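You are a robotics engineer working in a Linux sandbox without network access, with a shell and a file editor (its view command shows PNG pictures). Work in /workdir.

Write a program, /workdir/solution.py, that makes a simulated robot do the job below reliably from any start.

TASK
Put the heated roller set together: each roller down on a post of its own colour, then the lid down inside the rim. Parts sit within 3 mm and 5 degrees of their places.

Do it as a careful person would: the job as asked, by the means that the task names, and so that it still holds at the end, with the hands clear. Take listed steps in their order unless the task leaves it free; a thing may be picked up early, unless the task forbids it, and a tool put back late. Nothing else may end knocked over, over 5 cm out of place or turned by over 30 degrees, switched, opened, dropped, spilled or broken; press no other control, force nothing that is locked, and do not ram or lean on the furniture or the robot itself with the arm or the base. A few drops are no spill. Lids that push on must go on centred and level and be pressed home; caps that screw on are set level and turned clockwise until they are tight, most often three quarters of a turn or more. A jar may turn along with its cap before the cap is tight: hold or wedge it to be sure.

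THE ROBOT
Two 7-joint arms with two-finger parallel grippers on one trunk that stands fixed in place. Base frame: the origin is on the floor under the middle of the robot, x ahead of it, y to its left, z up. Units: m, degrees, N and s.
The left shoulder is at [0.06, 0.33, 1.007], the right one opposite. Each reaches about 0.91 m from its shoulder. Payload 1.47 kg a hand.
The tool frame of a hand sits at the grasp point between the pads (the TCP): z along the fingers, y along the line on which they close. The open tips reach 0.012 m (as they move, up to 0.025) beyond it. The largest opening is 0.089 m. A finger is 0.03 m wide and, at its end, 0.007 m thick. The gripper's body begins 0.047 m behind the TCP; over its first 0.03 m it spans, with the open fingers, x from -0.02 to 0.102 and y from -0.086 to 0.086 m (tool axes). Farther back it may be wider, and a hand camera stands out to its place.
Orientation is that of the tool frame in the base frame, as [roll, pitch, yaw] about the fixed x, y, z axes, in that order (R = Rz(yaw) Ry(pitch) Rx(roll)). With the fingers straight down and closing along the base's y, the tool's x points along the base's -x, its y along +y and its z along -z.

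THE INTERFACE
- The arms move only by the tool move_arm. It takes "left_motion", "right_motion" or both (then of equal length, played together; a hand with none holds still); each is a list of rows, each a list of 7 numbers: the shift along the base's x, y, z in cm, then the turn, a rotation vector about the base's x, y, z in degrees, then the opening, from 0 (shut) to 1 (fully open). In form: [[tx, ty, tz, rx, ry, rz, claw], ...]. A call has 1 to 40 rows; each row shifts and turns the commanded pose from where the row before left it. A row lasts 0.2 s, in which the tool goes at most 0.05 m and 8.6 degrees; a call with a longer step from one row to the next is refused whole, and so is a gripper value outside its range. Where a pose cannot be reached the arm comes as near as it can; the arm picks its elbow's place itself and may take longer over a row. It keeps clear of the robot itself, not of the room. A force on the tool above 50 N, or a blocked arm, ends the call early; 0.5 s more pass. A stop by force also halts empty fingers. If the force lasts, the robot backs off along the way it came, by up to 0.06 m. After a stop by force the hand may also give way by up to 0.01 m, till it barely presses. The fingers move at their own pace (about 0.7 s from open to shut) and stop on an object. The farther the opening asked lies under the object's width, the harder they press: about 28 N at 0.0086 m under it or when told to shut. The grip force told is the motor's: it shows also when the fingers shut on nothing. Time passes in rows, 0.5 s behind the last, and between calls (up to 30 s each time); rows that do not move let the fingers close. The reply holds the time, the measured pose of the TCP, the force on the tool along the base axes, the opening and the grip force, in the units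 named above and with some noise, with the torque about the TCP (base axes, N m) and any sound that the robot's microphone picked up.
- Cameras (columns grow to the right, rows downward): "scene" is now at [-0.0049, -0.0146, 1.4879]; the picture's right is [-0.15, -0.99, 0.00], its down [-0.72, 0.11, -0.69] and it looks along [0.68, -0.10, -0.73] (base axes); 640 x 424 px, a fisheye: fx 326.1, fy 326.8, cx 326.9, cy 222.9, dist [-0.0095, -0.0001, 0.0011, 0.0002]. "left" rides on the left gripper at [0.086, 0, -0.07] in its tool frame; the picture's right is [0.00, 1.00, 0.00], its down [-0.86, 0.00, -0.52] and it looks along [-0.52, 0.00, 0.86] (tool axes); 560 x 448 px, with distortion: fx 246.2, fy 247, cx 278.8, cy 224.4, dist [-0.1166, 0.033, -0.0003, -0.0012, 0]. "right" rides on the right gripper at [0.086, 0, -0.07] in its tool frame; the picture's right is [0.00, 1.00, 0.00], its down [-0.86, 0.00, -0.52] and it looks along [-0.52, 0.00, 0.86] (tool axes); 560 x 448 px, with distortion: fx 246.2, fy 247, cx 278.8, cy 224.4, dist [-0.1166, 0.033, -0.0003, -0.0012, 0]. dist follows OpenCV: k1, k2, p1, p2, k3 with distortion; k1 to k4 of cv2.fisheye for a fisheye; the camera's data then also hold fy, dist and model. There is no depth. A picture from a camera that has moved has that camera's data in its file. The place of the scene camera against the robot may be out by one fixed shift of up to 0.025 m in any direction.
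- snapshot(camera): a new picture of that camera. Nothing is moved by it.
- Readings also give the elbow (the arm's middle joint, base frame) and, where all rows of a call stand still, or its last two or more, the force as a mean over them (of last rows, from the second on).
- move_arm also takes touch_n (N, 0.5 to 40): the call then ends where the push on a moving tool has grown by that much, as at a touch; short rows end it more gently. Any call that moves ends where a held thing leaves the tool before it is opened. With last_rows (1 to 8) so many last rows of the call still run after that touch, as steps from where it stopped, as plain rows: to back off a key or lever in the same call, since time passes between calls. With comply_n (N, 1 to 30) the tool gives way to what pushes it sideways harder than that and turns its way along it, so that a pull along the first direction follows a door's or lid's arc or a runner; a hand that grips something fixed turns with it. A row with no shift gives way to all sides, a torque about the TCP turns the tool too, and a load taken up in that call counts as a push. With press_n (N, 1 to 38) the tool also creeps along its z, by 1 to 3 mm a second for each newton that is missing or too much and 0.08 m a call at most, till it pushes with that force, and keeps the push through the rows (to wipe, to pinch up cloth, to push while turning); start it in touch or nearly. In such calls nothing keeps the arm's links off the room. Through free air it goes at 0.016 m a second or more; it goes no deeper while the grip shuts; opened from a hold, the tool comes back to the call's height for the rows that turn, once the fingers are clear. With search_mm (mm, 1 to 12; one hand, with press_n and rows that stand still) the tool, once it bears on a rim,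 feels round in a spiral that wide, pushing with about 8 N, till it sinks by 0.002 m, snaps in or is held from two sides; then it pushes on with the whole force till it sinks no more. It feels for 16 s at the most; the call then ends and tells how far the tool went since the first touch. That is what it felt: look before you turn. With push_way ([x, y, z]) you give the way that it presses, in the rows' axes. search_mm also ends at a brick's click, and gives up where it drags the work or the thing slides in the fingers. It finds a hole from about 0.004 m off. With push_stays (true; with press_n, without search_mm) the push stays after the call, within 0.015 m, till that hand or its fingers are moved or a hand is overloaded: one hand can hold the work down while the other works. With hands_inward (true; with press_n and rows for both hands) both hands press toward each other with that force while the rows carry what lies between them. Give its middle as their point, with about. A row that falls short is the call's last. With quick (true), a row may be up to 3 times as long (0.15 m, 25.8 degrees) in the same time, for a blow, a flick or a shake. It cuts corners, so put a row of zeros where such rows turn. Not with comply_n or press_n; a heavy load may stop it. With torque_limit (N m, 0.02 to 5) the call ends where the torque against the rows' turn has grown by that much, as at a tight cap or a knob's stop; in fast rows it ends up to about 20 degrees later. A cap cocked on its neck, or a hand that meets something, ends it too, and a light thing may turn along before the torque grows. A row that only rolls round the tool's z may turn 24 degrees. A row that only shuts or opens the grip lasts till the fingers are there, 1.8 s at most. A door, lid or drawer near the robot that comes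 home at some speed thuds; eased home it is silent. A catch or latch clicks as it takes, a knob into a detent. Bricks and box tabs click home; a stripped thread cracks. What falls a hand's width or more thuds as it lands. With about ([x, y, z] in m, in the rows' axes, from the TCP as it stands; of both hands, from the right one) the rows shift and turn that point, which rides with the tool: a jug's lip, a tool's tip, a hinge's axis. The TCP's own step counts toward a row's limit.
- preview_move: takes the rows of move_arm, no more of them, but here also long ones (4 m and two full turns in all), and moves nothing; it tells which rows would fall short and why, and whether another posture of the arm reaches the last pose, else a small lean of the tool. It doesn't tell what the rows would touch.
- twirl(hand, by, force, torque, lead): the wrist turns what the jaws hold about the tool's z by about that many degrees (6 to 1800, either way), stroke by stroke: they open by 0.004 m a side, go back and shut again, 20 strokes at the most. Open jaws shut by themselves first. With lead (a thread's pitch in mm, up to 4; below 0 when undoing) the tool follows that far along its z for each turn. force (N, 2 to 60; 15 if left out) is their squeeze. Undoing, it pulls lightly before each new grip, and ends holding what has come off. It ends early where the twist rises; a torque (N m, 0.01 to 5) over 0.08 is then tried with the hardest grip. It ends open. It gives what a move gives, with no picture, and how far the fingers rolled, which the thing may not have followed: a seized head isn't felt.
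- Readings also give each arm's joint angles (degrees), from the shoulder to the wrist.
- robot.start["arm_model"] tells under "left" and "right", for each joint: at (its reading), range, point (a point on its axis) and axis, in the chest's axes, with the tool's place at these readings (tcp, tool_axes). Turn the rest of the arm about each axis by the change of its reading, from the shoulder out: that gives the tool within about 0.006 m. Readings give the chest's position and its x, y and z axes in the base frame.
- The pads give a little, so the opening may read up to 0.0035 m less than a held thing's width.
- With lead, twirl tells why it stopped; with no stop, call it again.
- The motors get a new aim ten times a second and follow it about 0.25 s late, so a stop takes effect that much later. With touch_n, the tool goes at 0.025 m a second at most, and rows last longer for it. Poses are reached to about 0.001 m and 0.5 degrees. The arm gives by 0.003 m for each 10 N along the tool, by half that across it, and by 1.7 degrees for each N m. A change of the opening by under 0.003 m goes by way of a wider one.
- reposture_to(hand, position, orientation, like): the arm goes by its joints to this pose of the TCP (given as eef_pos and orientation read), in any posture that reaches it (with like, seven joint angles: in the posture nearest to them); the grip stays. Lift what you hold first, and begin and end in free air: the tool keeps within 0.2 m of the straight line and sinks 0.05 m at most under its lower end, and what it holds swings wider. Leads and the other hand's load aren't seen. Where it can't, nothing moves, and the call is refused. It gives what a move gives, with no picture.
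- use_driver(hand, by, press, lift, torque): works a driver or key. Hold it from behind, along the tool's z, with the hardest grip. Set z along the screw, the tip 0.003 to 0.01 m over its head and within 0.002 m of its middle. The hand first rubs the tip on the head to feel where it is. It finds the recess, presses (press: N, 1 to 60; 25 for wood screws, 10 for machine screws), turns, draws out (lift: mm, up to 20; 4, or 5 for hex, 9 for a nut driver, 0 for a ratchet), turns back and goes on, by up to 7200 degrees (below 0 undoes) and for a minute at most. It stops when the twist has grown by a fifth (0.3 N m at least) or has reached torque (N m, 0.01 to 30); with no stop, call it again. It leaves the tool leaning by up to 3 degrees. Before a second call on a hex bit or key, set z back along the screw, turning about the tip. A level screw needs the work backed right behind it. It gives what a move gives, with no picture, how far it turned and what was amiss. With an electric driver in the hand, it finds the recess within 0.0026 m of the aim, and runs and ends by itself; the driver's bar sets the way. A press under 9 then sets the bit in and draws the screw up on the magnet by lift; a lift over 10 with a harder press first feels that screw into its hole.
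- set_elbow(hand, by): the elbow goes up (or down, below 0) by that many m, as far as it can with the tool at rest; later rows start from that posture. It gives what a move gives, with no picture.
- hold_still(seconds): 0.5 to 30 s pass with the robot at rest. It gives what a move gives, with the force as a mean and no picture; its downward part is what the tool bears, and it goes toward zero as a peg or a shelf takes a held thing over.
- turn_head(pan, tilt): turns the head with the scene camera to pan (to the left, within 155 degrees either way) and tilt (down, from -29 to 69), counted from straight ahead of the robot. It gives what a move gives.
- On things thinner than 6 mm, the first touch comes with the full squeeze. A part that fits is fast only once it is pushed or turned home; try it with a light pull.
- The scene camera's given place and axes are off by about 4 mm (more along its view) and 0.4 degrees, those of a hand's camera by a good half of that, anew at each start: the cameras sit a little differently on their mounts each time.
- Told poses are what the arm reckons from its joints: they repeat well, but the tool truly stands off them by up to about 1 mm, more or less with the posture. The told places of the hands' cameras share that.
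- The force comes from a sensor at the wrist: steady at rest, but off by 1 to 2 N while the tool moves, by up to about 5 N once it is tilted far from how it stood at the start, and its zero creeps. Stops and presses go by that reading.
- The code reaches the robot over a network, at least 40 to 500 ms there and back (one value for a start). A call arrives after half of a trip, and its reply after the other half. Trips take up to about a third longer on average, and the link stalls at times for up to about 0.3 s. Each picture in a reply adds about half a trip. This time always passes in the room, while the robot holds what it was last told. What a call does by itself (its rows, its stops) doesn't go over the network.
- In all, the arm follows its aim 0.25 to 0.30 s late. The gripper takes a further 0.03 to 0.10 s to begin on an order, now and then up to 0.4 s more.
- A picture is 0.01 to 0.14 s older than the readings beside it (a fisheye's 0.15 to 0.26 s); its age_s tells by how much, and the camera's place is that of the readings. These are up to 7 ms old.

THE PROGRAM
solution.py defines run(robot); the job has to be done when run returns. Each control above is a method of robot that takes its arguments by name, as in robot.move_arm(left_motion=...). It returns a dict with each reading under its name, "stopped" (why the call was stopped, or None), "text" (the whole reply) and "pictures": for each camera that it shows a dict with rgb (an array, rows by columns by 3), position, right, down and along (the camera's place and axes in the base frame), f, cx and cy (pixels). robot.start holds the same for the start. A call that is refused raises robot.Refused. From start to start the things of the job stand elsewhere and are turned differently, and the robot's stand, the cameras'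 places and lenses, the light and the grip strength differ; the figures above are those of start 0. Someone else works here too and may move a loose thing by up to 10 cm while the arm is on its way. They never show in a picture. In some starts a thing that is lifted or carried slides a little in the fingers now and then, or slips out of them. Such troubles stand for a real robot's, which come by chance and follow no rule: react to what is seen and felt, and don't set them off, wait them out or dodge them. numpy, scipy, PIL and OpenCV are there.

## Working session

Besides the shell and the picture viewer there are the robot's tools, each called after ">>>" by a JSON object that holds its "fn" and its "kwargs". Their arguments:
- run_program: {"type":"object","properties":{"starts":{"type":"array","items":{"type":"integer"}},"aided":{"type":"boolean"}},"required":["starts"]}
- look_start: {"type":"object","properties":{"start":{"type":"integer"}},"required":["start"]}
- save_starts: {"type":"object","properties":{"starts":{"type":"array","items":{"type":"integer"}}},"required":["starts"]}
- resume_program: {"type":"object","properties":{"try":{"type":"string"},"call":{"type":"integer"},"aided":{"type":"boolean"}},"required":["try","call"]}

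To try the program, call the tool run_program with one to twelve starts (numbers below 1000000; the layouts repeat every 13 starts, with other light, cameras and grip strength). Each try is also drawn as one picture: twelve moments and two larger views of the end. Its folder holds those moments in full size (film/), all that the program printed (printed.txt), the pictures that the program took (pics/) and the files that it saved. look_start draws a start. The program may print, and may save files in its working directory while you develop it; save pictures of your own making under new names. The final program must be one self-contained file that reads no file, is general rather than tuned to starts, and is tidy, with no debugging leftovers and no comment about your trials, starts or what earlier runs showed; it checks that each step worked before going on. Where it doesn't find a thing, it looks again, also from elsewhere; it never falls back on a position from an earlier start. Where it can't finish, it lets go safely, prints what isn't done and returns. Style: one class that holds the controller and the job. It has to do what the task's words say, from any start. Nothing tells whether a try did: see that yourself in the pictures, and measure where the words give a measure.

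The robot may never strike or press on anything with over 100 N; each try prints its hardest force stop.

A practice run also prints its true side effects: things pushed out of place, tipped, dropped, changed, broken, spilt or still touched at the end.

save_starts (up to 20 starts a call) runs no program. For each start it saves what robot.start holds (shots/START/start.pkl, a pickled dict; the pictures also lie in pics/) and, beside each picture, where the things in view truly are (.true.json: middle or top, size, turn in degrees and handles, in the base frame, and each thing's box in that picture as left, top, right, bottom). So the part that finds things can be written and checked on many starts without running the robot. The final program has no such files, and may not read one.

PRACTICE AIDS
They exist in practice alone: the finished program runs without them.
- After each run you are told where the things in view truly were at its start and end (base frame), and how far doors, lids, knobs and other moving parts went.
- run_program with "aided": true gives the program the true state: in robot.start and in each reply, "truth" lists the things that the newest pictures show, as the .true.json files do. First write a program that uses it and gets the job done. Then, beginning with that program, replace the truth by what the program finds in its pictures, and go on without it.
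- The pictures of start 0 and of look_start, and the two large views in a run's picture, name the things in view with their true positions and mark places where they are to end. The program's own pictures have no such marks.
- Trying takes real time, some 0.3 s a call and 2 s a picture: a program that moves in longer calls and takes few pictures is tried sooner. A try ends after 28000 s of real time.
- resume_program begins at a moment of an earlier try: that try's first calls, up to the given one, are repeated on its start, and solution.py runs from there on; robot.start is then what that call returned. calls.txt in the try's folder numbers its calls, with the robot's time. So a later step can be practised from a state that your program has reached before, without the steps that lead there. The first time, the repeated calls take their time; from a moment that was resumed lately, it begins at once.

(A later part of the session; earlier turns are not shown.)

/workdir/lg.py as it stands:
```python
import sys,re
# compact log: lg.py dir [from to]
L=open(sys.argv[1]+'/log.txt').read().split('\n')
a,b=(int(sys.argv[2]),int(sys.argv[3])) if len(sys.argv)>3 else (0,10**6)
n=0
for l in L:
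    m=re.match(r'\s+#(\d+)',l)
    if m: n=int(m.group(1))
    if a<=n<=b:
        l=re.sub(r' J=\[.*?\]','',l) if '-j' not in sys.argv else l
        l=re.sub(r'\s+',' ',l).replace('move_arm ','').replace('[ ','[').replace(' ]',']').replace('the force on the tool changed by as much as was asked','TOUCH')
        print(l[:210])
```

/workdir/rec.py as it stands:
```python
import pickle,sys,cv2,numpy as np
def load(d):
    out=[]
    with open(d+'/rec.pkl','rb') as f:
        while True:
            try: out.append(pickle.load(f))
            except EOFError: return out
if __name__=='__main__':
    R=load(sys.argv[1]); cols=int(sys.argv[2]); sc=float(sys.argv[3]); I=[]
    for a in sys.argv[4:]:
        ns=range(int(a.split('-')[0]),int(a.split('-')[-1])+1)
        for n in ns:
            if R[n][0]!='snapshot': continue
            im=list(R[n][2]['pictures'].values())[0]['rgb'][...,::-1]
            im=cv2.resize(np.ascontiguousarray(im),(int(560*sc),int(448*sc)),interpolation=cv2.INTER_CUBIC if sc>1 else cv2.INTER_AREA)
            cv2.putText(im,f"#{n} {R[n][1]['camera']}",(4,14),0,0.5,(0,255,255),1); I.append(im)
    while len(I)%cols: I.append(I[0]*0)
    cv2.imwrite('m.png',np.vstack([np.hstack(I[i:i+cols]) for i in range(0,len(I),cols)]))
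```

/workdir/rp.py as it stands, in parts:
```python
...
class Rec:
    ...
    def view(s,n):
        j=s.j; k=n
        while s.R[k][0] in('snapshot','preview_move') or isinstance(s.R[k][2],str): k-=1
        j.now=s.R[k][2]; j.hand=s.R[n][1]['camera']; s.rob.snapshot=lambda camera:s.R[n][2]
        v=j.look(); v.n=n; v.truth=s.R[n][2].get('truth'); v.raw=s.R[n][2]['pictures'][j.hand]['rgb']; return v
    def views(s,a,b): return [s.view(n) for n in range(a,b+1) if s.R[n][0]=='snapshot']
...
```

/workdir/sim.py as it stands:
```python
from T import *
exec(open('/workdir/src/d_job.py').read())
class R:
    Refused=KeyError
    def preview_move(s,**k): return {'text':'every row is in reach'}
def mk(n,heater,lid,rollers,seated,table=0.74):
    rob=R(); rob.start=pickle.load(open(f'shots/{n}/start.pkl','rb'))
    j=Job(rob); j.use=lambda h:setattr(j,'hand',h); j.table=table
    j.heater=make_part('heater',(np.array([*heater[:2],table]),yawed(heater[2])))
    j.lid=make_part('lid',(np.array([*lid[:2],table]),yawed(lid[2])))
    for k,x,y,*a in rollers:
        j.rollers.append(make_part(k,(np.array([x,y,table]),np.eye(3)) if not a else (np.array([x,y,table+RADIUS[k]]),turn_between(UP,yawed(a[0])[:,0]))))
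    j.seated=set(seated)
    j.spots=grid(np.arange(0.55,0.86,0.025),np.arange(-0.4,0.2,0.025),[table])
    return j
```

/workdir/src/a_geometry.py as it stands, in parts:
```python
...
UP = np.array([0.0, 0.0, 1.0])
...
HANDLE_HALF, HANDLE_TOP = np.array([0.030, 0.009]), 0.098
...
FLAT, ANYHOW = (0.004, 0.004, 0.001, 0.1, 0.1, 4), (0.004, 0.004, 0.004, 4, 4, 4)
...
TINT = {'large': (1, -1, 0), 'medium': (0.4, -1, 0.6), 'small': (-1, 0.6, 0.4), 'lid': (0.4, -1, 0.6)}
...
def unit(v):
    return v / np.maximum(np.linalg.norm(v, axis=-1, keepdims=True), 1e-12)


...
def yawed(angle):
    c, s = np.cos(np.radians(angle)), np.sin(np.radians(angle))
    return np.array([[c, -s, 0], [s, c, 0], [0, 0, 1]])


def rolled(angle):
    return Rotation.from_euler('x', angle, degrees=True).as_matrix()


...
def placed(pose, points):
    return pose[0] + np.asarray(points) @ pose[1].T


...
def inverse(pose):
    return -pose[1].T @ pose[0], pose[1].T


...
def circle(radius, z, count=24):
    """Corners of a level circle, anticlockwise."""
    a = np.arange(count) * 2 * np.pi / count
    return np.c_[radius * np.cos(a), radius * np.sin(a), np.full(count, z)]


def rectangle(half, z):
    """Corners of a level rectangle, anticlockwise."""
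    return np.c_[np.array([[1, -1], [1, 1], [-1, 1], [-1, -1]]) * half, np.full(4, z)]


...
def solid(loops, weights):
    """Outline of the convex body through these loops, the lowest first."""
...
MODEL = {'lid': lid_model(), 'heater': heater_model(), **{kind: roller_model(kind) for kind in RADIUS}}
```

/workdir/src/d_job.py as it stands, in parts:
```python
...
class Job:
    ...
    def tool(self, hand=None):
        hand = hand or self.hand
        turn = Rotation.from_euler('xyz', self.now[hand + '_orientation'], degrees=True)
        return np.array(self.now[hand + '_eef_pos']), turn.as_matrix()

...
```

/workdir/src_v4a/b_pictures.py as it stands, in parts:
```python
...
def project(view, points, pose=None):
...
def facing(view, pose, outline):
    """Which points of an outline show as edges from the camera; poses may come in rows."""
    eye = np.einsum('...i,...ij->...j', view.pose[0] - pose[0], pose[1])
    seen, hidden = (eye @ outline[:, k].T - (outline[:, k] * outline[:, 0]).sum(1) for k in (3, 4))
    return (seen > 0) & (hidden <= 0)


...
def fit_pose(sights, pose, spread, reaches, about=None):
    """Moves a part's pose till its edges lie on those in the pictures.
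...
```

```bash
cd /workdir; for s in 3 5 8; do echo == $s; python lg.py runs/018_start$s | grep -n -E "DROP|plan |pick|take_stock|RAISED|set_on|find_part lid n=1 |measure_load|preview" | sed -n '/DROP/,$p' | sed 's/table=.*lid=/lid=/' | head -36; done
```

```text
== 3
312:DROP lid at [0.0163 0.0842 0.2252]
350:take_stock [21.1s] True lid=[0.7062 -0.5839 0.8325] ax[-0.141 -0.396 -0.908] yaw-19.9
352: #208 preview 'every row is in reach'
353:plan [0.8s] lid [0.7062 -0.5839 0.8325] ax[-0.141 -0.396 -0.908] yaw-19.9 right cost=34.2 grasp=[0.5991 -0.5464 0.8296] [-109.9 -10.2 0.1] open=0.030 post=None place=[0.587 -0.5349 0.7989] [-135. 55. 0.]
356: find_part lid n=1 count=62 share=0.98 [0.7067 -0.5834 0.8323] ax[-0.145 -0.402 -0.904] yaw-20.0
360:pick [0.1s] True part=[0.7067 -0.5834 0.8323] ax[-0.145 -0.402 -0.904] yaw-20.0 held=[-0.0019 -0.1133 -0.002] ax[0.572 -0. 0.82] yaw-90.1
363: find_part lid n=1 count=29 share=0.83 [0.7061 -0.5836 0.9492] ax[-0.158 -0.401 -0.902] yaw-20.3
364: find_part lid n=1 count=32 share=0.80 [0.704 -0.5877 0.9401] ax[-0.105 -0.241 -0.965] yaw-20.1
365:measure_load [0.3s] True clear=True held=[0.004 -0.1126 0.0068] ax[0.422 0.012 0.907] yaw-90.1 cap=None
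366:deliver RAISED RuntimeError('there is no place in reach for the lid')
410:take_stock [19.8s] True lid=[0.7068 -0.5847 0.8324] ax[-0.144 -0.392 -0.908] yaw-20.0
412: #247 preview 'every row is in reach'
413:plan [0.8s] lid [0.7068 -0.5847 0.8324] ax[-0.144 -0.392 -0.908] yaw-20.0 right cost=37.3 grasp=[0.5998 -0.5472 0.8299] [-110. -10.3 -0.1] open=0.030 post=None place=[0.587 -0.5349 0.7989] [-135. 55. 0.]
416: find_part lid n=1 count=63 share=1.00 [0.7074 -0.584 0.8322] ax[-0.143 -0.4 -0.905] yaw-20.1
420:pick [0.1s] True part=[0.7074 -0.584 0.8322] ax[-0.143 -0.4 -0.905] yaw-20.1 held=[-0.0019 -0.1132 -0.002] ax[0.572 0.002 0.82] yaw-89.9
423: find_part lid n=1 count=30 share=0.86 [0.7076 -0.5843 0.9496] ax[-0.154 -0.397 -0.905] yaw-20.1
424:measure_load [0.0s] True clear=True held=[-0.0016 -0.1132 -0.0017] ax[0.574 0.007 0.819] yaw-89.9 cap=None
427: find_part lid n=1 count=35 share=1.00 [0.6694 -0.611 0.9165] ax[-0.701 -0.713 -0.006] yaw-44.5
428:measure_load [0.0s] True clear=True held=[-0.002 -0.1128 -0.0021] ax[0.573 0.004 0.819] yaw-90.3 cap=None
437:set_on_table [0.1s] None
473:take_stock [21.7s] True lid=[0.6165 -0.6657 0.7947] ax[0.709 0.705 0.] yaw-45.1
475:plan [0.1s] None
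510:take_stock [19.5s] True lid=[0.6165 -0.6657 0.795] ax[0.707 0.707 0.] yaw-45.0
512:plan [0.1s] None
547:take_stock [19.0s] True lid=[0.6165 -0.6657 0.795] ax[0.708 0.706 0.] yaw-45.1
549:plan [0.1s] None
== 5
271:DROP lid at [-0.0021 -0.0294 0.2264]
309:take_stock [22.9s] True lid=[0.7014 -0.4626 0.8308] ax[-0.234 -0.377 -0.896] yaw-31.5
311: #177 preview 'every row is in reach'
312:plan [0.6s] lid [0.7014 -0.4626 0.8308] ax[-0.234 -0.377 -0.896] yaw-31.5 right cost=35.3 grasp=[0.6041 -0.4044 0.8284] [-121.6 -18.6 -0.2] open=0.030 post=None place=[0.6034 -0.4114 0.7978] [-135. 45. 0.]
315: find_part lid n=1 count=61 share=0.98 [0.7002 -0.4621 0.8316] ax[-0.229 -0.374 -0.899] yaw-31.5
319:pick [0.1s] True part=[0.7002 -0.4621 0.8316] ax[-0.229 -0.374 -0.899] yaw-31.5 held=[-0.0019 -0.1137 -0.0016] ax[0.707 0.002 0.707] yaw-89.9
322: find_part lid n=1 count=19 share=0.95 [0.699 -0.4617 0.9486] ax[-0.233 -0.37 -0.899] yaw-31.4
323:measure_load [0.0s] True clear=True held=[-0.0012 -0.1134 -0.0014] ax[0.703 0.006 0.711] yaw-89.9 cap=None
326: find_part lid n=1 count=20 share=1.00 [0.6863 -0.4895 0.914] ax[-0.704 -0.71 0.002] yaw-44.8
327:measure_load [0.0s] True clear=True held=[-0.0024 -0.113 -0.0009] ax[0.708 0.003 0.706] yaw-90.2 cap=None
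336:set_on_table [0.1s] None
372:take_stock [19.6s] True lid=[0.634 -0.5424 0.795] ax[0.709 0.706 0.] yaw-45.1
374:plan [0.1s] None
409:take_stock [20.0s] True lid=[0.6339 -0.5422 0.795] ax[0.709 0.705 0.] yaw-45.1
411:plan [0.1s] None
446:take_stock [21.3s] True lid=[0.6339 -0.5425 0.7949] ax[0.708 0.706 0.] yaw-45.1
448:plan [0.1s] None
== 8
423:DROP lid at [0.0059 -0.0405 0.2266]
461:take_stock [21.5s] True lid=[0.6621 -0.4032 0.8321] ax[-0.034 0.452 -0.891] yaw4.1
463: #267 preview 'every row is in reach'
464:plan [0.9s] lid [0.6621 -0.4032 0.8321] ax[-0.034 0.452 -0.891] yaw4.1 right cost=34.5 grasp=[0.5489 -0.4099 0.8297] [94.1 -8. 0.1] open=0.030 post=None place=[0.5431 -0.5298 0.7987] [105. 55. 0.]
467: find_part lid n=1 count=62 share=1.00 [0.6613 -0.403 0.8326] ax[-0.031 0.447 -0.894] yaw4.0
471:pick [0.1s] True part=[0.6613 -0.403 0.8326] ax[-0.031 0.447 -0.894] yaw4.0 held=[-0.0014 0.1125 -0.0032] ax[0.571 0.001 0.821] yaw90.1
474:deliver RAISED RuntimeError('the arm was stopped: stopped in row 6 (right hand): the held thing left the tool; the commanded pose is now the measured one')
519:take_stock [19.3s] True lid=[0.5038 -0.3227 0.8321] ax[0.105 -0.416 -0.903] yaw14.1
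521: #307 preview 'every row is in reach'
522:plan [2.0s] lid [0.5038 -0.3227 0.8321] ax[0.105 -0.416 -0.903] yaw14.1 right cost=33.3 grasp=[0.3941 -0.3516 0.8293] [-75.9 -9.6 0.] open=0.030 post=None place=[0.5753 -0.3181 0.7987] [-127.5 55. 0.]
525: find_part lid n=1 count=61 share=0.97 [0.5029 -0.3231 0.8321] ax[0.106 -0.417 -0.903] yaw14.1
529:pick [0.1s] True part=[0.5029 -0.3231 0.8321] ax[0.106 -0.417 -0.903] yaw14.1 held=[-0.0012 -0.113 -0.0024] ax[0.576 0.002 0.817] yaw-89.8
532: find_part lid n=1 count=32 share=0.78 [0.5034 -0.3229 0.9498] ax[0.095 -0.419 -0.903] yaw14.0
533: find_part lid n=1 count=35 share=0.80 [0.5077 -0.3295 0.9362] ax[0.027 -0.175 -0.984] yaw14.5
534:measure_load [0.2s] True clear=True held=[0.0089 -0.116 0.0098] ax[0.34 0.014 0.94] yaw-90.0 cap=None
535:deliver RAISED RuntimeError('there is no place in reach for the lid')
579:take_stock [19.6s] True lid=[0.5036 -0.319 0.8321] ax[0.112 -0.414 -0.903] yaw14.8
581: #346 preview 'every row is in reach'
582:plan [2.0s] lid [0.5036 -0.319 0.8321] ax[0.112 -0.414 -0.903] yaw14.8 right cost=33.7 grasp=[0.6136 -0.2913 0.8297] [-75.2 -9.6 0.2] open=0.030 post=None place=[0.5431 -0.5298 0.7987] [105. 55. 0.]
585: find_part lid n=1 count=61 share=0.97 [0.504 -0.3193 0.8322] ax[0.109 -0.416 -0.903] yaw14.9
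589:pick [0.1s] True part=[0.504 -0.3193 0.8322] ax[0.109 -0.416 -0.903] yaw14.9 held=[-0.0015 0.113 -0.002] ax[0.573 0.002 0.82] yaw-90.0
592: find_part lid n=1 count=31 share=0.91 [0.5039 -0.319 0.9493] ax[0.126 -0.419 -0.899] yaw14.8
593:measure_load [0.0s] True clear=True held=[-0.0017 0.1135 -0.0011] ax[0.579 -0.007 0.815] yaw-90.0 cap=None
596: find_part lid n=1 count=34 share=1.00 [0.6543 -0.5049 0.915] ax[-0.249 0.969 -0.005] yaw-165.6
597:measure_load [0.0s] True clear=True held=[-0.0013 0.1137 -0.0012] ax[0.578 -0.006 0.816] yaw-90.1 cap=None
606:set_on_table [0.1s] None
642:take_stock [20.2s] True lid=[0.653 -0.503 0.7957] ax[-0.257 0.966 0.] yaw14.9
644: #386 preview 'every row is in reach'
645:plan [0.1s] lid [0.653 -0.503 0.7957] ax[-0.257 0.966 0.] yaw14.9 right cost=10.4 grasp=[0.6259 -0.4009 0.7958] [-75.1 60. -0.] open=0.088 post=None place=[0.6192 -0.0634 0.8876] [97.2 -29.9 0.1]
648: find_part lid n=1 count=49 share=0.74 [0.6535 -0.5056 0.7951] ax[-0.254 0.967 0.] yaw14.7
652:pick [0.0s] True part=[0.6535 -0.5056 0.7951] ax[-0.254 0.967 0.] yaw14.7 held=[0.0529 -0. 0.0917] ax[-0.498 0.002 -0.867] yaw-90.1
655: find_part lid n=1 count=46 share=0.73 [0.6542 -0.5059 0.9181] ax[-0.25 0.968 0.] yaw14.5
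656: find_part lid n=1 count=27 share=0.36 [0.6516 -0.5023 0.878] ax[-0.21 0.977 -0.043] yaw12.5
657:measure_load [0.4s] True clear=True held=[0.0553 -0.001 0.0909] ax[-0.501 -0.003 -0.865] yaw-90.0 cap=None
660: find_part lid n=1 count=36 share=0.55 [0.6209 -0.069 0.8566] ax[-0.004 0.073 0.997] yaw-173.3
661: find_part lid n=1 count=12 share=0.18 [0.6232 -0.0766 0.8604] ax[-0.01 0.217 0.976] yaw-173.6
```

```bash
cd /workdir; python lg.py runs/018_start3 | sed -n '438,474p' | grep -E "snap|find_part"; python lg.py runs/018_start8 | sed -n '645,665p'
```

```text
 #264 snap 84 right
 #266 snap 85 right
 #268 snap 86 right
 #270 snap 87 right
 #273 snap 88 left
 #275 snap 89 left
 #277 snap 90 left
 #279 snap 91 left
 find_part lid n=8 count=49 share=0.58 [0.6291 -0.6544 0.7406] ax[0. -0. 1.] yaw-45.3
 find_part lid n=8 count=58 share=0.24 [0.7916 -0.3576 0.7859] ax[-0.217 -0.475 0.853] yaw170.6
 #282 snap 92 right
 #284 snap 93 right
 #286 snap 94 right
 find_part lid n=11 count=82 share=0.25 [0.7941 -0.3432 0.7911] ax[-0.241 -0.588 0.772] yaw165.7
 find_part lid n=11 count=91 share=0.30 [0.659 -0.6618 0.739] ax[-0. -0. 1.] yaw-45.1
 find_part lid n=11 count=196 share=0.70 [0.6697 -0.6123 0.7958] ax[-0.709 -0.706 0.001] yaw-45.1
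 find_part lid n=11 count=222 share=0.79 [0.6165 -0.6657 0.7947] ax[0.709 0.705 0.] yaw-45.1
 find_part lid n=11 count=86 share=0.25 [0.6451 -0.6362 0.8363] ax[-0.341 -0.34 -0.877] yaw-45.1
 find_part lid n=11 count=78 share=0.24 [0.6258 -0.6502 0.8418] ax[0.287 0.186 -0.94] yaw-46.5
 find_part lid n=11 count=108 share=0.37 [0.6395 -0.6566 0.8382] ax[0. 0. -1.] yaw-45.1
plan [0.1s] lid [0.653 -0.503 0.7957] ax[-0.257 0.966 0.] yaw14.9 right cost=10.4 grasp=[0.6259 -0.4009 0.7958] [-75.1 60. -0.] open=0.088 post=None place=[0.6192 -0.0634 0.8876] [97.2 -29.9 0.1]
 #387 t=863.0 right rows=19 -> [0.6252 -0.401 0.8922] [-74.9 60.1 -0.1] w=0.0888 F=[-0.2, -0.6, -0.5] 
 #388 snap 122 right
 find_part lid n=1 count=49 share=0.74 [0.6535 -0.5056 0.7951] ax[-0.254 0.967 0.] yaw14.7
 #389 t=868.1 right rows=21 touch -> [0.6268 -0.4031 0.7949] [-75.4 60.1 -0.] w=0.0888 F=[0.0, -0.7, -0.4] 
feel [0.0s] short=-0.3mm
 #390 t=869.8 right rows=3 -> [0.6268 -0.4031 0.795] [-75.4 60.1 -0.] w=0.0599 F=[0.0, -0.6, -0.6] 
pick [0.0s] True part=[0.6535 -0.5056 0.7951] ax[-0.254 0.967 0.] yaw14.7 held=[0.0529 -0. 0.0917] ax[-0.498 0.002 -0.867] yaw-90.1
 #391 t=871.9 right rows=7 -> [0.6264 -0.4032 0.9159] [-75.3 59.9 -0.1] w=0.0599 F=[-0.2, -0.6, -2.3] 
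 #392 snap 123 right
 find_part lid n=1 count=46 share=0.73 [0.6542 -0.5059 0.9181] ax[-0.25 0.968 0.] yaw14.5
 find_part lid n=1 count=27 share=0.36 [0.6516 -0.5023 0.878] ax[-0.21 0.977 -0.043] yaw12.5
measure_load [0.4s] True clear=True held=[0.0553 -0.001 0.0909] ax[-0.501 -0.003 -0.865] yaw-90.0 cap=None
 #393 t=879.1 right rows=30 -> [0.6216 -0.0656 0.9636] [97.2 -30. 0.5] w=0.0599 F=[0.0, -0.3, -2.0] 
 #394 snap 124 right
 find_part lid n=1 count=36 share=0.55 [0.6209 -0.069 0.8566] ax[-0.004 0.073 0.997] yaw-173.3
 find_part lid n=1 count=12 share=0.18 [0.6232 -0.0766 0.8604] ax[-0.01 0.217 0.976] yaw-173.6
measure_load [0.2s] False clear=False held=[0.0553 -0.001 0.0909] ax[-0.501 -0.003 -0.865] yaw-90.0 cap=None
 find_heater n=1 count=185 share=0.99 [0.6189 -0.0639 0.7393] ax[0.003 -0.002 1.] yaw7.0
track_heater [0.0s] [0.6189 -0.0639 0.7393] ax[0.003 -0.002 1.] yaw7.0
 #395 t=880.6 right rows=2 -> [0.6217 -0.0658 0.9645] [97.2 -30. 0.5] w=0.0599 F=[0.0, -0.3, -1.7] 
```

```bash
cd /workdir; python rec.py runs/018_start3 2 1 264 282 284 286; cp m.png m0.png; python rec.py runs/018_start8 2 1 388 392 394 396; cat rp.py; cat t20.py
```

```text
# rebuild views of a recorded run with the current sources
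from T import *
import re
from rec import load
exec(open('/workdir/src/d_job.py').read())
class Fake:
    Refused=KeyError
    def preview_move(s,**k): return {'text':'every row is in reach'}
class Rec:
    def __init__(s,d):
        s.d=d; s.R=load(d); s.L=open(d+'/log.txt').read().split('\n')
        s.rob=Fake(); s.rob.start=s.R[0][2]; s.j=j=Job(s.rob); j.use=lambda h:setattr(j,'hand',h)
        s.stocks=[]; n=0; first=1
        for i,l in enumerate(s.L):
            m=re.match(r'\s+#(\d+) (.*)',l)
            if m:
                n=int(m.group(1))
                if 'reposture' in l: first=n
            if l.startswith('take_stock'): s.stocks.append((first,n,l))
        V=s.views(*s.stocks[0][:2]); j.table=0.74; j.take_stock(V)
    def view(s,n):
        j=s.j; k=n
        while s.R[k][0] in('snapshot','preview_move') or isinstance(s.R[k][2],str): k-=1
        j.now=s.R[k][2]; j.hand=s.R[n][1]['camera']; s.rob.snapshot=lambda camera:s.R[n][2]
        v=j.look(); v.n=n; v.truth=s.R[n][2].get('truth'); v.raw=s.R[n][2]['pictures'][j.hand]['rgb']; return v
    def views(s,a,b): return [s.view(n) for n in range(a,b+1) if s.R[n][0]=='snapshot']
def truths(V):
    out=[]
    for v in V:
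        T=v.truth or []
        if isinstance(T,dict): T=[t for x in T.values() for t in x]
        for t in T:
            if 'roller' in t['name'] and 'heater' not in t['name'] and not any(np.linalg.norm(np.array(t['centre'])-o['centre'])<0.004 for o in out): out.append(t)
    return out
def report(j,V):
    T=truths(V); P=j.rollers+[j.on_post(i) for i in j.seated]; used=set(); s=''
    for t in T:
        c=[(np.linalg.norm(middle_of(p)-t['centre']),i) for i,p in enumerate(P) if p.kind in t['name']]
        e,i=min(c) if c else (9,-1)
        if e<0.02: used.add(i)
        plain=abs(t['centre'][2]-0.7715)<0.001 or (e<0.02 and P[i].post is not None)
        if e>0.003 or not plain: s+=f"\n    {t['name']} {np.array(t['centre'])*1000} tilt {t['tilt']} err {e*1000:.1f}"+(f" lean {lean(P[i].pose[1][:,2]):.0f}" if e<0.02 else ' MISSED')
    for i,p in enumerate(P):
        if i not in used: s+=f"\n    FALSE {p.kind} {middle_of(p)*1000} post {p.post} lean {lean(p.pose[1][:,2]):.0f}"
    return s
from sim import *
def show(p):
    if not p: print('no plan'); return
    pose=compose(p.place.tool,compose(inverse(p.tool),p.part.pose))
    print(p.hand,round(p.cost,1),'grasp',p.tool[0],hand_angles(p.tool[1]),'w',p.width,'-> heater' if p.place.in_heater else '->',p.place.tool[0],hand_angles(p.place.tool[1]),'lid',pose[0],'lean',round(lean(pose[1][:,2])),round(bearing(pose[1][:,2])))
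    return pose
for d in ('013_start3','013_start5','013_start8'):
    V,H,table,T=pickle.load(open(f'flip_{d}.pkl','rb'))
    j=mk(3,(0,0,0),(0,0,0),[],range(8),table); j.heater=H; j.look_round=lambda p:[]; j.hand='right'
    j.spots=grid(np.arange(0.54,0.83,0.025),np.arange(-0.65,0.1,0.025),[table])
    fp=find_part
    def find_part(*a):
        f=fp(*a); print('   ',f.count,round(f.share,2),placed(f.pose,0.049*UP)*1000,round(lean(f.pose[1][:,2])),round(bearing(f.pose[1][:,0]))); return f
    t=time.time(); j.lid=j.search_lid(V); find_part=fp; print(T['centre'],T['yaw'],time.time()-t)
    for k in range(4):
        t=time.time(); p=j.plan([j.lid]); pose=show(p); print('   ',round(time.time()-t,1))
        if not p or p.place.in_heater: break
        j.lid=make_part('lid',pose)
```

View /workdir/m0.png

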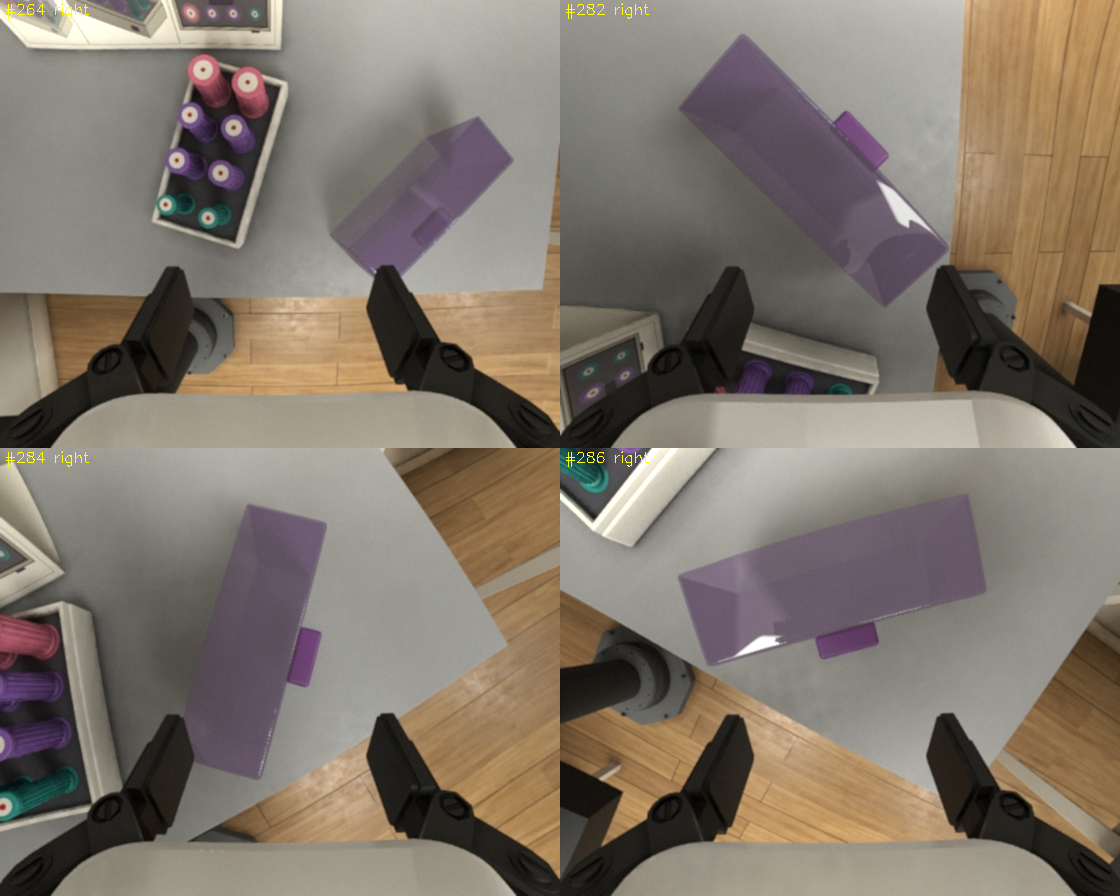

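View /workdir/m.png

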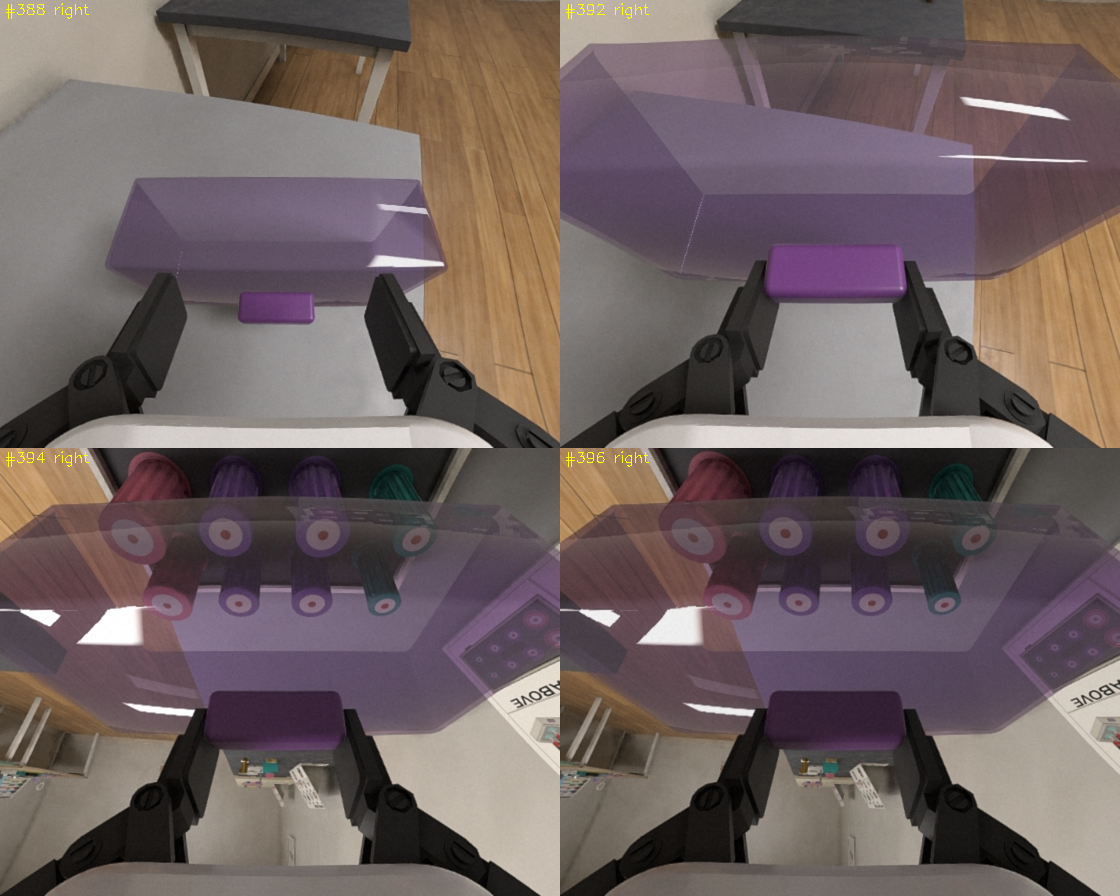

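```bash
cd /workdir; cat T.py; cat > t21.py <<'EOF'
from rp import *
r=Rec('runs/018_start3'); V=r.views(264,286); V=[v for v in V if v.hand=='right']
print([t for t in V[-1].truth if 'lid' in t['name']] if isinstance(V[-1].truth,list) else V[-1].truth.keys())
pose=(np.array([0.6697,-0.6123,0.7985]), yawed(-45.1)@rolled(90)); print(pose[1][:,2], r.j.table)
def model(hx,hy,wall,bev,top):
    loops = rectangle(np.array([hx,hy]), 0), rectangle(np.array([hx,hy]), wall), rectangle(np.array([hx,hy]) - bev, top)
    return solid(loops, TINT['lid'])
for par in [(0.1144,0.0584,0.072,0.006,0.078),(0.1144,0.0584,0.074,0.002,0.076),(0.1144,0.0584,0.076,0.002,0.078),(0.1144,0.0584,0.073,0.001,0.074),(0.1144,0.0584,0.075,0.001,0.076),(0.1144,0.0584,0.077,0.001,0.078),(0.1144,0.0584,0.079,0.001,0.080)]:
    m=model(*par)
    f=fit_pose([(v,m) for v in V],pose,FLAT,(0.005,0.003,0.0015,0.001),(pose[0],np.eye(3)))
    print(par,f.count,round(f.share,2),f.pose[0])
ims=[]
for v in V[-3:]:
    im=cv2.resize(np.ascontiguousarray(v.raw[...,::-1]),None,fx=3,fy=3,interpolation=cv2.INTER_CUBIC)
    m=model(0.1144,0.0584,0.072,0.006,0.078)
    f=fit_pose([(w,m) for w in V],pose,FLAT,(0.005,0.003,0.0015,0.001),(pose[0],np.eye(3)))
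    for p in project(v,placed(f.pose,np.vstack([m[facing(v,f.pose,m)][:,0],rectangle(HANDLE_HALF,HANDLE_TOP)]))): cv2.circle(im,tuple(np.round(p*3+1).astype(int)),2,(0,255,0),-1)
    ims.append(im)
cv2.imwrite('m.png',np.hstack([ims[1][100:1100,450:1100],ims[2][100:1100,300:1350]]))
EOF
python t21.py
```

```text
import glob,pickle,time,sys
exec(''.join(open(f).read() for f in sorted(glob.glob('/workdir/src/[a-c]_*.py'))))
np.set_printoptions(precision=2,suppress=True,linewidth=200)
class Run:
    def __init__(s,d):
        s.d=d; s.files=sorted(glob.glob(d+'/s[0-9]*.pkl')); s.grey={}; s.mount={'left':np.zeros(6),'right':np.zeros(6)}
        try: s.mount,s.table,s.grey=pickle.load(open(d+'/cal.pk','rb'))
        except Exception: pass
    def view(s,f):
        d=pickle.load(open(f,'rb')); h=d['hand']; n=d['now']; p=d['pictures'][h]
        if h not in s.grey: s.grey[h]=grey_of(p['rgb'])
        tool=(np.array(n[h+'_eef_pos']),Rotation.from_euler('xyz',n[h+'_orientation'],degrees=True).as_matrix())
        v=make_view(dict(p,position=placed(tool,[.0858,0,-.0704])),h,tool,n[h+'_width'],s.grey[h])
        v.pose=nudged(v.told,s.mount[h]); v.truth=d.get('truth'); v.raw=p['rgb']; v.f=f; v.width=n[h+'_width']; return v
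    def views(s,tag): return [s.view(f) for f in s.files if f.endswith('_'+tag+'.pkl')]
[{'name': 'heater lid', 'centre': [0.635, -0.649, 0.799], 'size': [0.23, 0.118, 0.098], 'yaw': -45.0, 'tilt': 90, 'foot_top_z': [0.74, 0.858]}]
[-0.71 -0.71  0.  ] 0.7405395172832026
(0.1144, 0.0584, 0.072, 0.006, 0.078) 195 0.72 [ 0.67 -0.61  0.8 ]
(0.1144, 0.0584, 0.074, 0.002, 0.076) 226 0.83 [ 0.67 -0.61  0.8 ]
(0.1144, 0.0584, 0.076, 0.002, 0.078) 188 0.69 [ 0.67 -0.61  0.8 ]
(0.1144, 0.0584, 0.073, 0.001, 0.074) 235 0.86 [ 0.67 -0.61  0.8 ]
(0.1144, 0.0584, 0.075, 0.001, 0.076) 231 0.84 [ 0.67 -0.61  0.8 ]
(0.1144, 0.0584, 0.077, 0.001, 0.078) 169 0.61 [ 0.67 -0.61  0.8 ]
(0.1144, 0.0584, 0.079, 0.001, 0.08) 164 0.6 [ 0.67 -0.61  0.8 ]
```

View /workdir/m.png

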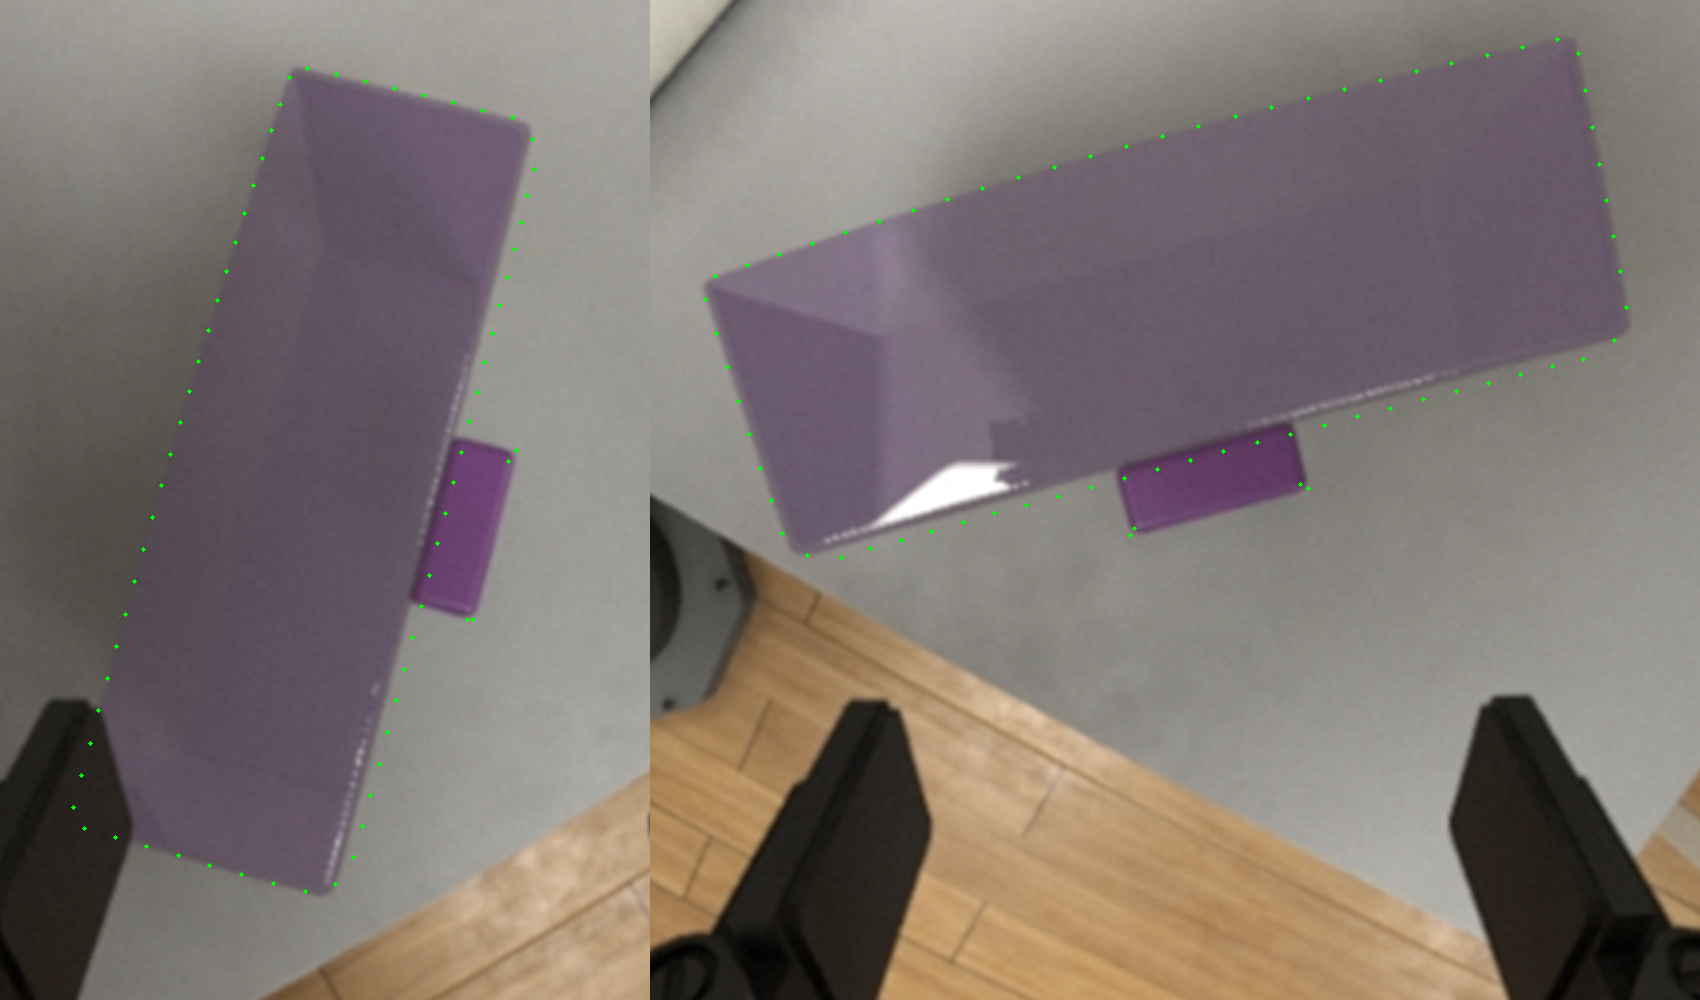

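```bash
cd /workdir; cat > t22.py <<'EOF'
from rp import *
def model(hx,hy,top,handle=None):
    m=solid((rectangle(np.array([hx,hy]), 0), rectangle(np.array([hx,hy]), top)), TINT['lid'])
    if handle:
        m=np.vstack([m,solid((rectangle(np.array(handle[:2]), top), rectangle(np.array(handle[:2]), handle[2])), TINT['lid'])])
    return m
M={'old':MODEL['lid'].fine,'box73':model(.1144,.0584,.073),'box735':model(.1146,.0586,.0735),'h':model(.1146,.0586,.0735,(.0297,.0087,.0977))}
for d in sys.argv[1:]:
    r=Rec(d); n=0; print(d)
    for i,l in enumerate(r.L):
        m=re.match(r'\s+#(\d+) snap',l)
        if m: n=int(m.group(1))
        m=re.match(r'\s+find_part lid n=(\d+) count=(\d+) share=(\S+) \[(.*?)\] ax\[(.*?)\] yaw(\S+)',l)
        if m and float(m.group(3))>0.7:
            k=int(m.group(1)); o=np.array(m.group(4).split(),float); ax=unit(np.array(m.group(5).split(),float)); yaw=float(m.group(6))
            x=yawed(yaw)[:,0]; x=unit(x-UP*(x@ax)/ax[2]) if abs(ax[2])>.3 else x
            y=unit(np.cross(ax,x)); pose=(o,np.c_[np.cross(y,ax),y,ax])
            ns=[q for q in range(n+1) if r.R[q][0]=='snapshot'][-k:]
            V=[r.view(q) for q in ns]
            nxt=next(q for q in r.L[i+1:] if not q.startswith('    find_part')).split()[0]
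            s=f'  #{n} {nxt[:12]:12} n={k:2}'
            for name,mm in M.items():
                if 'measure' in nxt: sl,axes=(0.004, 0.003, 0.004, 1, 3, 1.5),V[0].tool[1]
                elif 'let_go' in nxt: sl,axes=(0.004, 0.004, 0.005, 3, 2, 1.5),pose[1]
                else: sl,axes=FLAT if abs(ax[2])>.999 or abs(ax[2])<.01 else ANYHOW,np.eye(3)
                f=fit_pose([(v,mm) for v in V],pose,sl,(0.005,0.003,0.0015,0.001),(placed(pose,0.075*UP),axes))
                s+=f' | {f.count:3} {f.share:.2f} '+' '.join(f'{q:4.1f}' for q in 1000*placed(inverse(pose),f.pose[0]))
            print(s)
EOF
python t22.py runs/016_start32 runs/016_start33 runs/016_start34 runs/016_start35 runs/016_start36 runs/018_start3
```

```text
runs/016_start32
  #19 take_stock   n= 8 | 199 0.90 -0.0  0.0  0.0 | 198 0.90  0.2  0.1 -0.3 | 199 0.88  0.5  0.1 -0.6 | 212 0.87  0.5  0.1 -0.7
  #104 take_stock   n= 8 | 201 0.90  0.1 -0.1 -0.1 | 209 0.93  0.3  0.0 -0.5 | 207 0.90  0.7  0.1 -0.6 | 217 0.88  0.8 -0.0 -0.7
  #163 take_stock   n= 8 | 198 0.88  0.0 -0.0  0.0 | 199 0.89  0.3  0.0 -0.3 | 200 0.87  0.8 -0.0 -0.7 | 215 0.87  0.8  0.0 -0.7
  #195 take_stock   n= 8 | 202 0.91 -0.0 -0.0 -0.1 | 202 0.91  0.2  0.1 -0.3 | 198 0.87  0.7 -0.0 -0.5 | 210 0.86  0.7 -0.0 -0.5
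  #259 take_stock   n= 8 | 207 0.92 -0.0 -0.0 -0.1 | 205 0.91  0.3 -0.0 -0.5 | 196 0.85  0.5  0.1 -0.6 | 212 0.85  0.6  0.0 -0.7
  #299 #300         n= 1 |  48 1.00 -0.0 -0.0  0.1 |  48 1.00 -0.0  0.1 -0.7 |  50 1.00 -0.3 -0.0 -1.1 |  62 0.91 -0.3 -0.1 -1.2
  #303 measure_load n= 1 |  45 0.98 -0.0 -0.1  0.0 |  45 0.98 -0.0 -0.1 -1.0 |  46 0.98 -0.0 -0.1 -1.9 |  48 0.91 -0.0 -0.2 -1.9
  #325 take_stock   n= 8 | 223 0.68  0.1  0.0 -0.1 | 225 0.68 -0.1 -0.4 -0.2 | 232 0.68  0.1 -0.6 -0.9 | 258 0.66  0.1 -0.6 -0.9
  #335 #336         n= 1 |  45 0.98  0.0  0.0  0.1 |  45 0.98  0.0 -0.0 -0.7 |  48 1.00 -0.1 -0.1 -1.4 |  59 0.88 -0.0 -0.4 -1.4
  #339 measure_load n= 1 |  39 0.85 -0.0  0.0 -0.0 |  39 0.85 -0.2  0.1 -0.9 |  41 0.87  0.1 -0.3 -2.3 |  41 0.77 -0.1 -0.2 -1.9
  #341 measure_load n= 1 |  46 1.00 -0.0 -0.1  0.0 |  46 1.00 -0.0 -0.1 -1.0 |  47 1.00 -0.1 -0.1 -1.9 |  49 0.92 -0.1 -0.2 -1.9
  #343 measure_load n= 1 |  46 1.00 -0.0  0.2 -0.1 |  46 1.00 -0.0  0.2 -1.0 |  47 1.00 -0.3 -0.2 -1.8 |  49 0.92 -0.2 -0.3 -1.9
  #348 let_go_in_he n= 1 |  46 1.00 -0.0  0.0 -0.0 |  46 1.00 -0.1  0.0 -1.0 |  48 1.00  0.2  0.2 -2.0 |  61 0.92  0.3  0.2 -2.1
runs/016_start33
  #19 take_stock   n= 8 | 143 0.85 -0.1  0.1  0.1 | 148 0.88 -0.2 -0.1 -0.1 | 139 0.81 -0.4 -0.5 -0.2 | 150 0.79 -0.3 -0.4 -0.1
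  #144 #145         n= 1 |  47 1.00  0.0  0.0  0.0 |  47 1.00  0.1  0.1 -0.8 |  48 1.00 -0.1  0.0 -1.5 |  61 0.92 -0.1 -0.1 -1.5
  #148 measure_load n= 1 |  45 0.98 -0.0  0.0  0.0 |  45 0.98 -0.0  0.0 -1.0 |  46 0.98 -0.1 -0.1 -1.9 |  47 0.89 -0.1 -0.1 -2.0
  #150 measure_load n= 1 |  46 1.00  0.0 -0.1  0.0 |  46 1.00  0.0 -0.1 -1.0 |  47 1.00  0.0 -0.1 -1.9 |  48 0.91  0.0 -0.1 -1.9
  #152 measure_load n= 1 |  46 1.00  0.0  0.0 -0.0 |  46 1.00 -0.0  0.0 -1.0 |  47 1.00 -0.1  0.0 -2.0 |  49 0.92 -0.1 -0.0 -2.0
  #158 let_go_in_he n= 1 |  53 1.00  0.0 -0.0 -0.0 |  53 1.00  0.0 -0.0 -1.0 |  53 1.00 -0.0  0.1 -2.0 |  67 0.94  0.1  0.2 -2.1Traceback (most recent call last):
  File "/workdir/t22.py", line 9, in <module>
    r=Rec(d); n=0; print(d)
  File "/workdir/rp.py", line 20, in __init__
    V=s.views(*s.stocks[0][:2]); j.table=0.74; j.take_stock(V)
                                               ~~~~~~~~~~~~^^^
  File "<string>", line 189, in take_stock
  File "<string>", line 217, in search_lid
  File "<string>", line 152, in look_round
  File "<string>", line 107, in travel
  File "<string>", line 67, in move
  File "<string>", line 54, in play
AttributeError: 'Fake' object has no attribute 'move_arm'
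```

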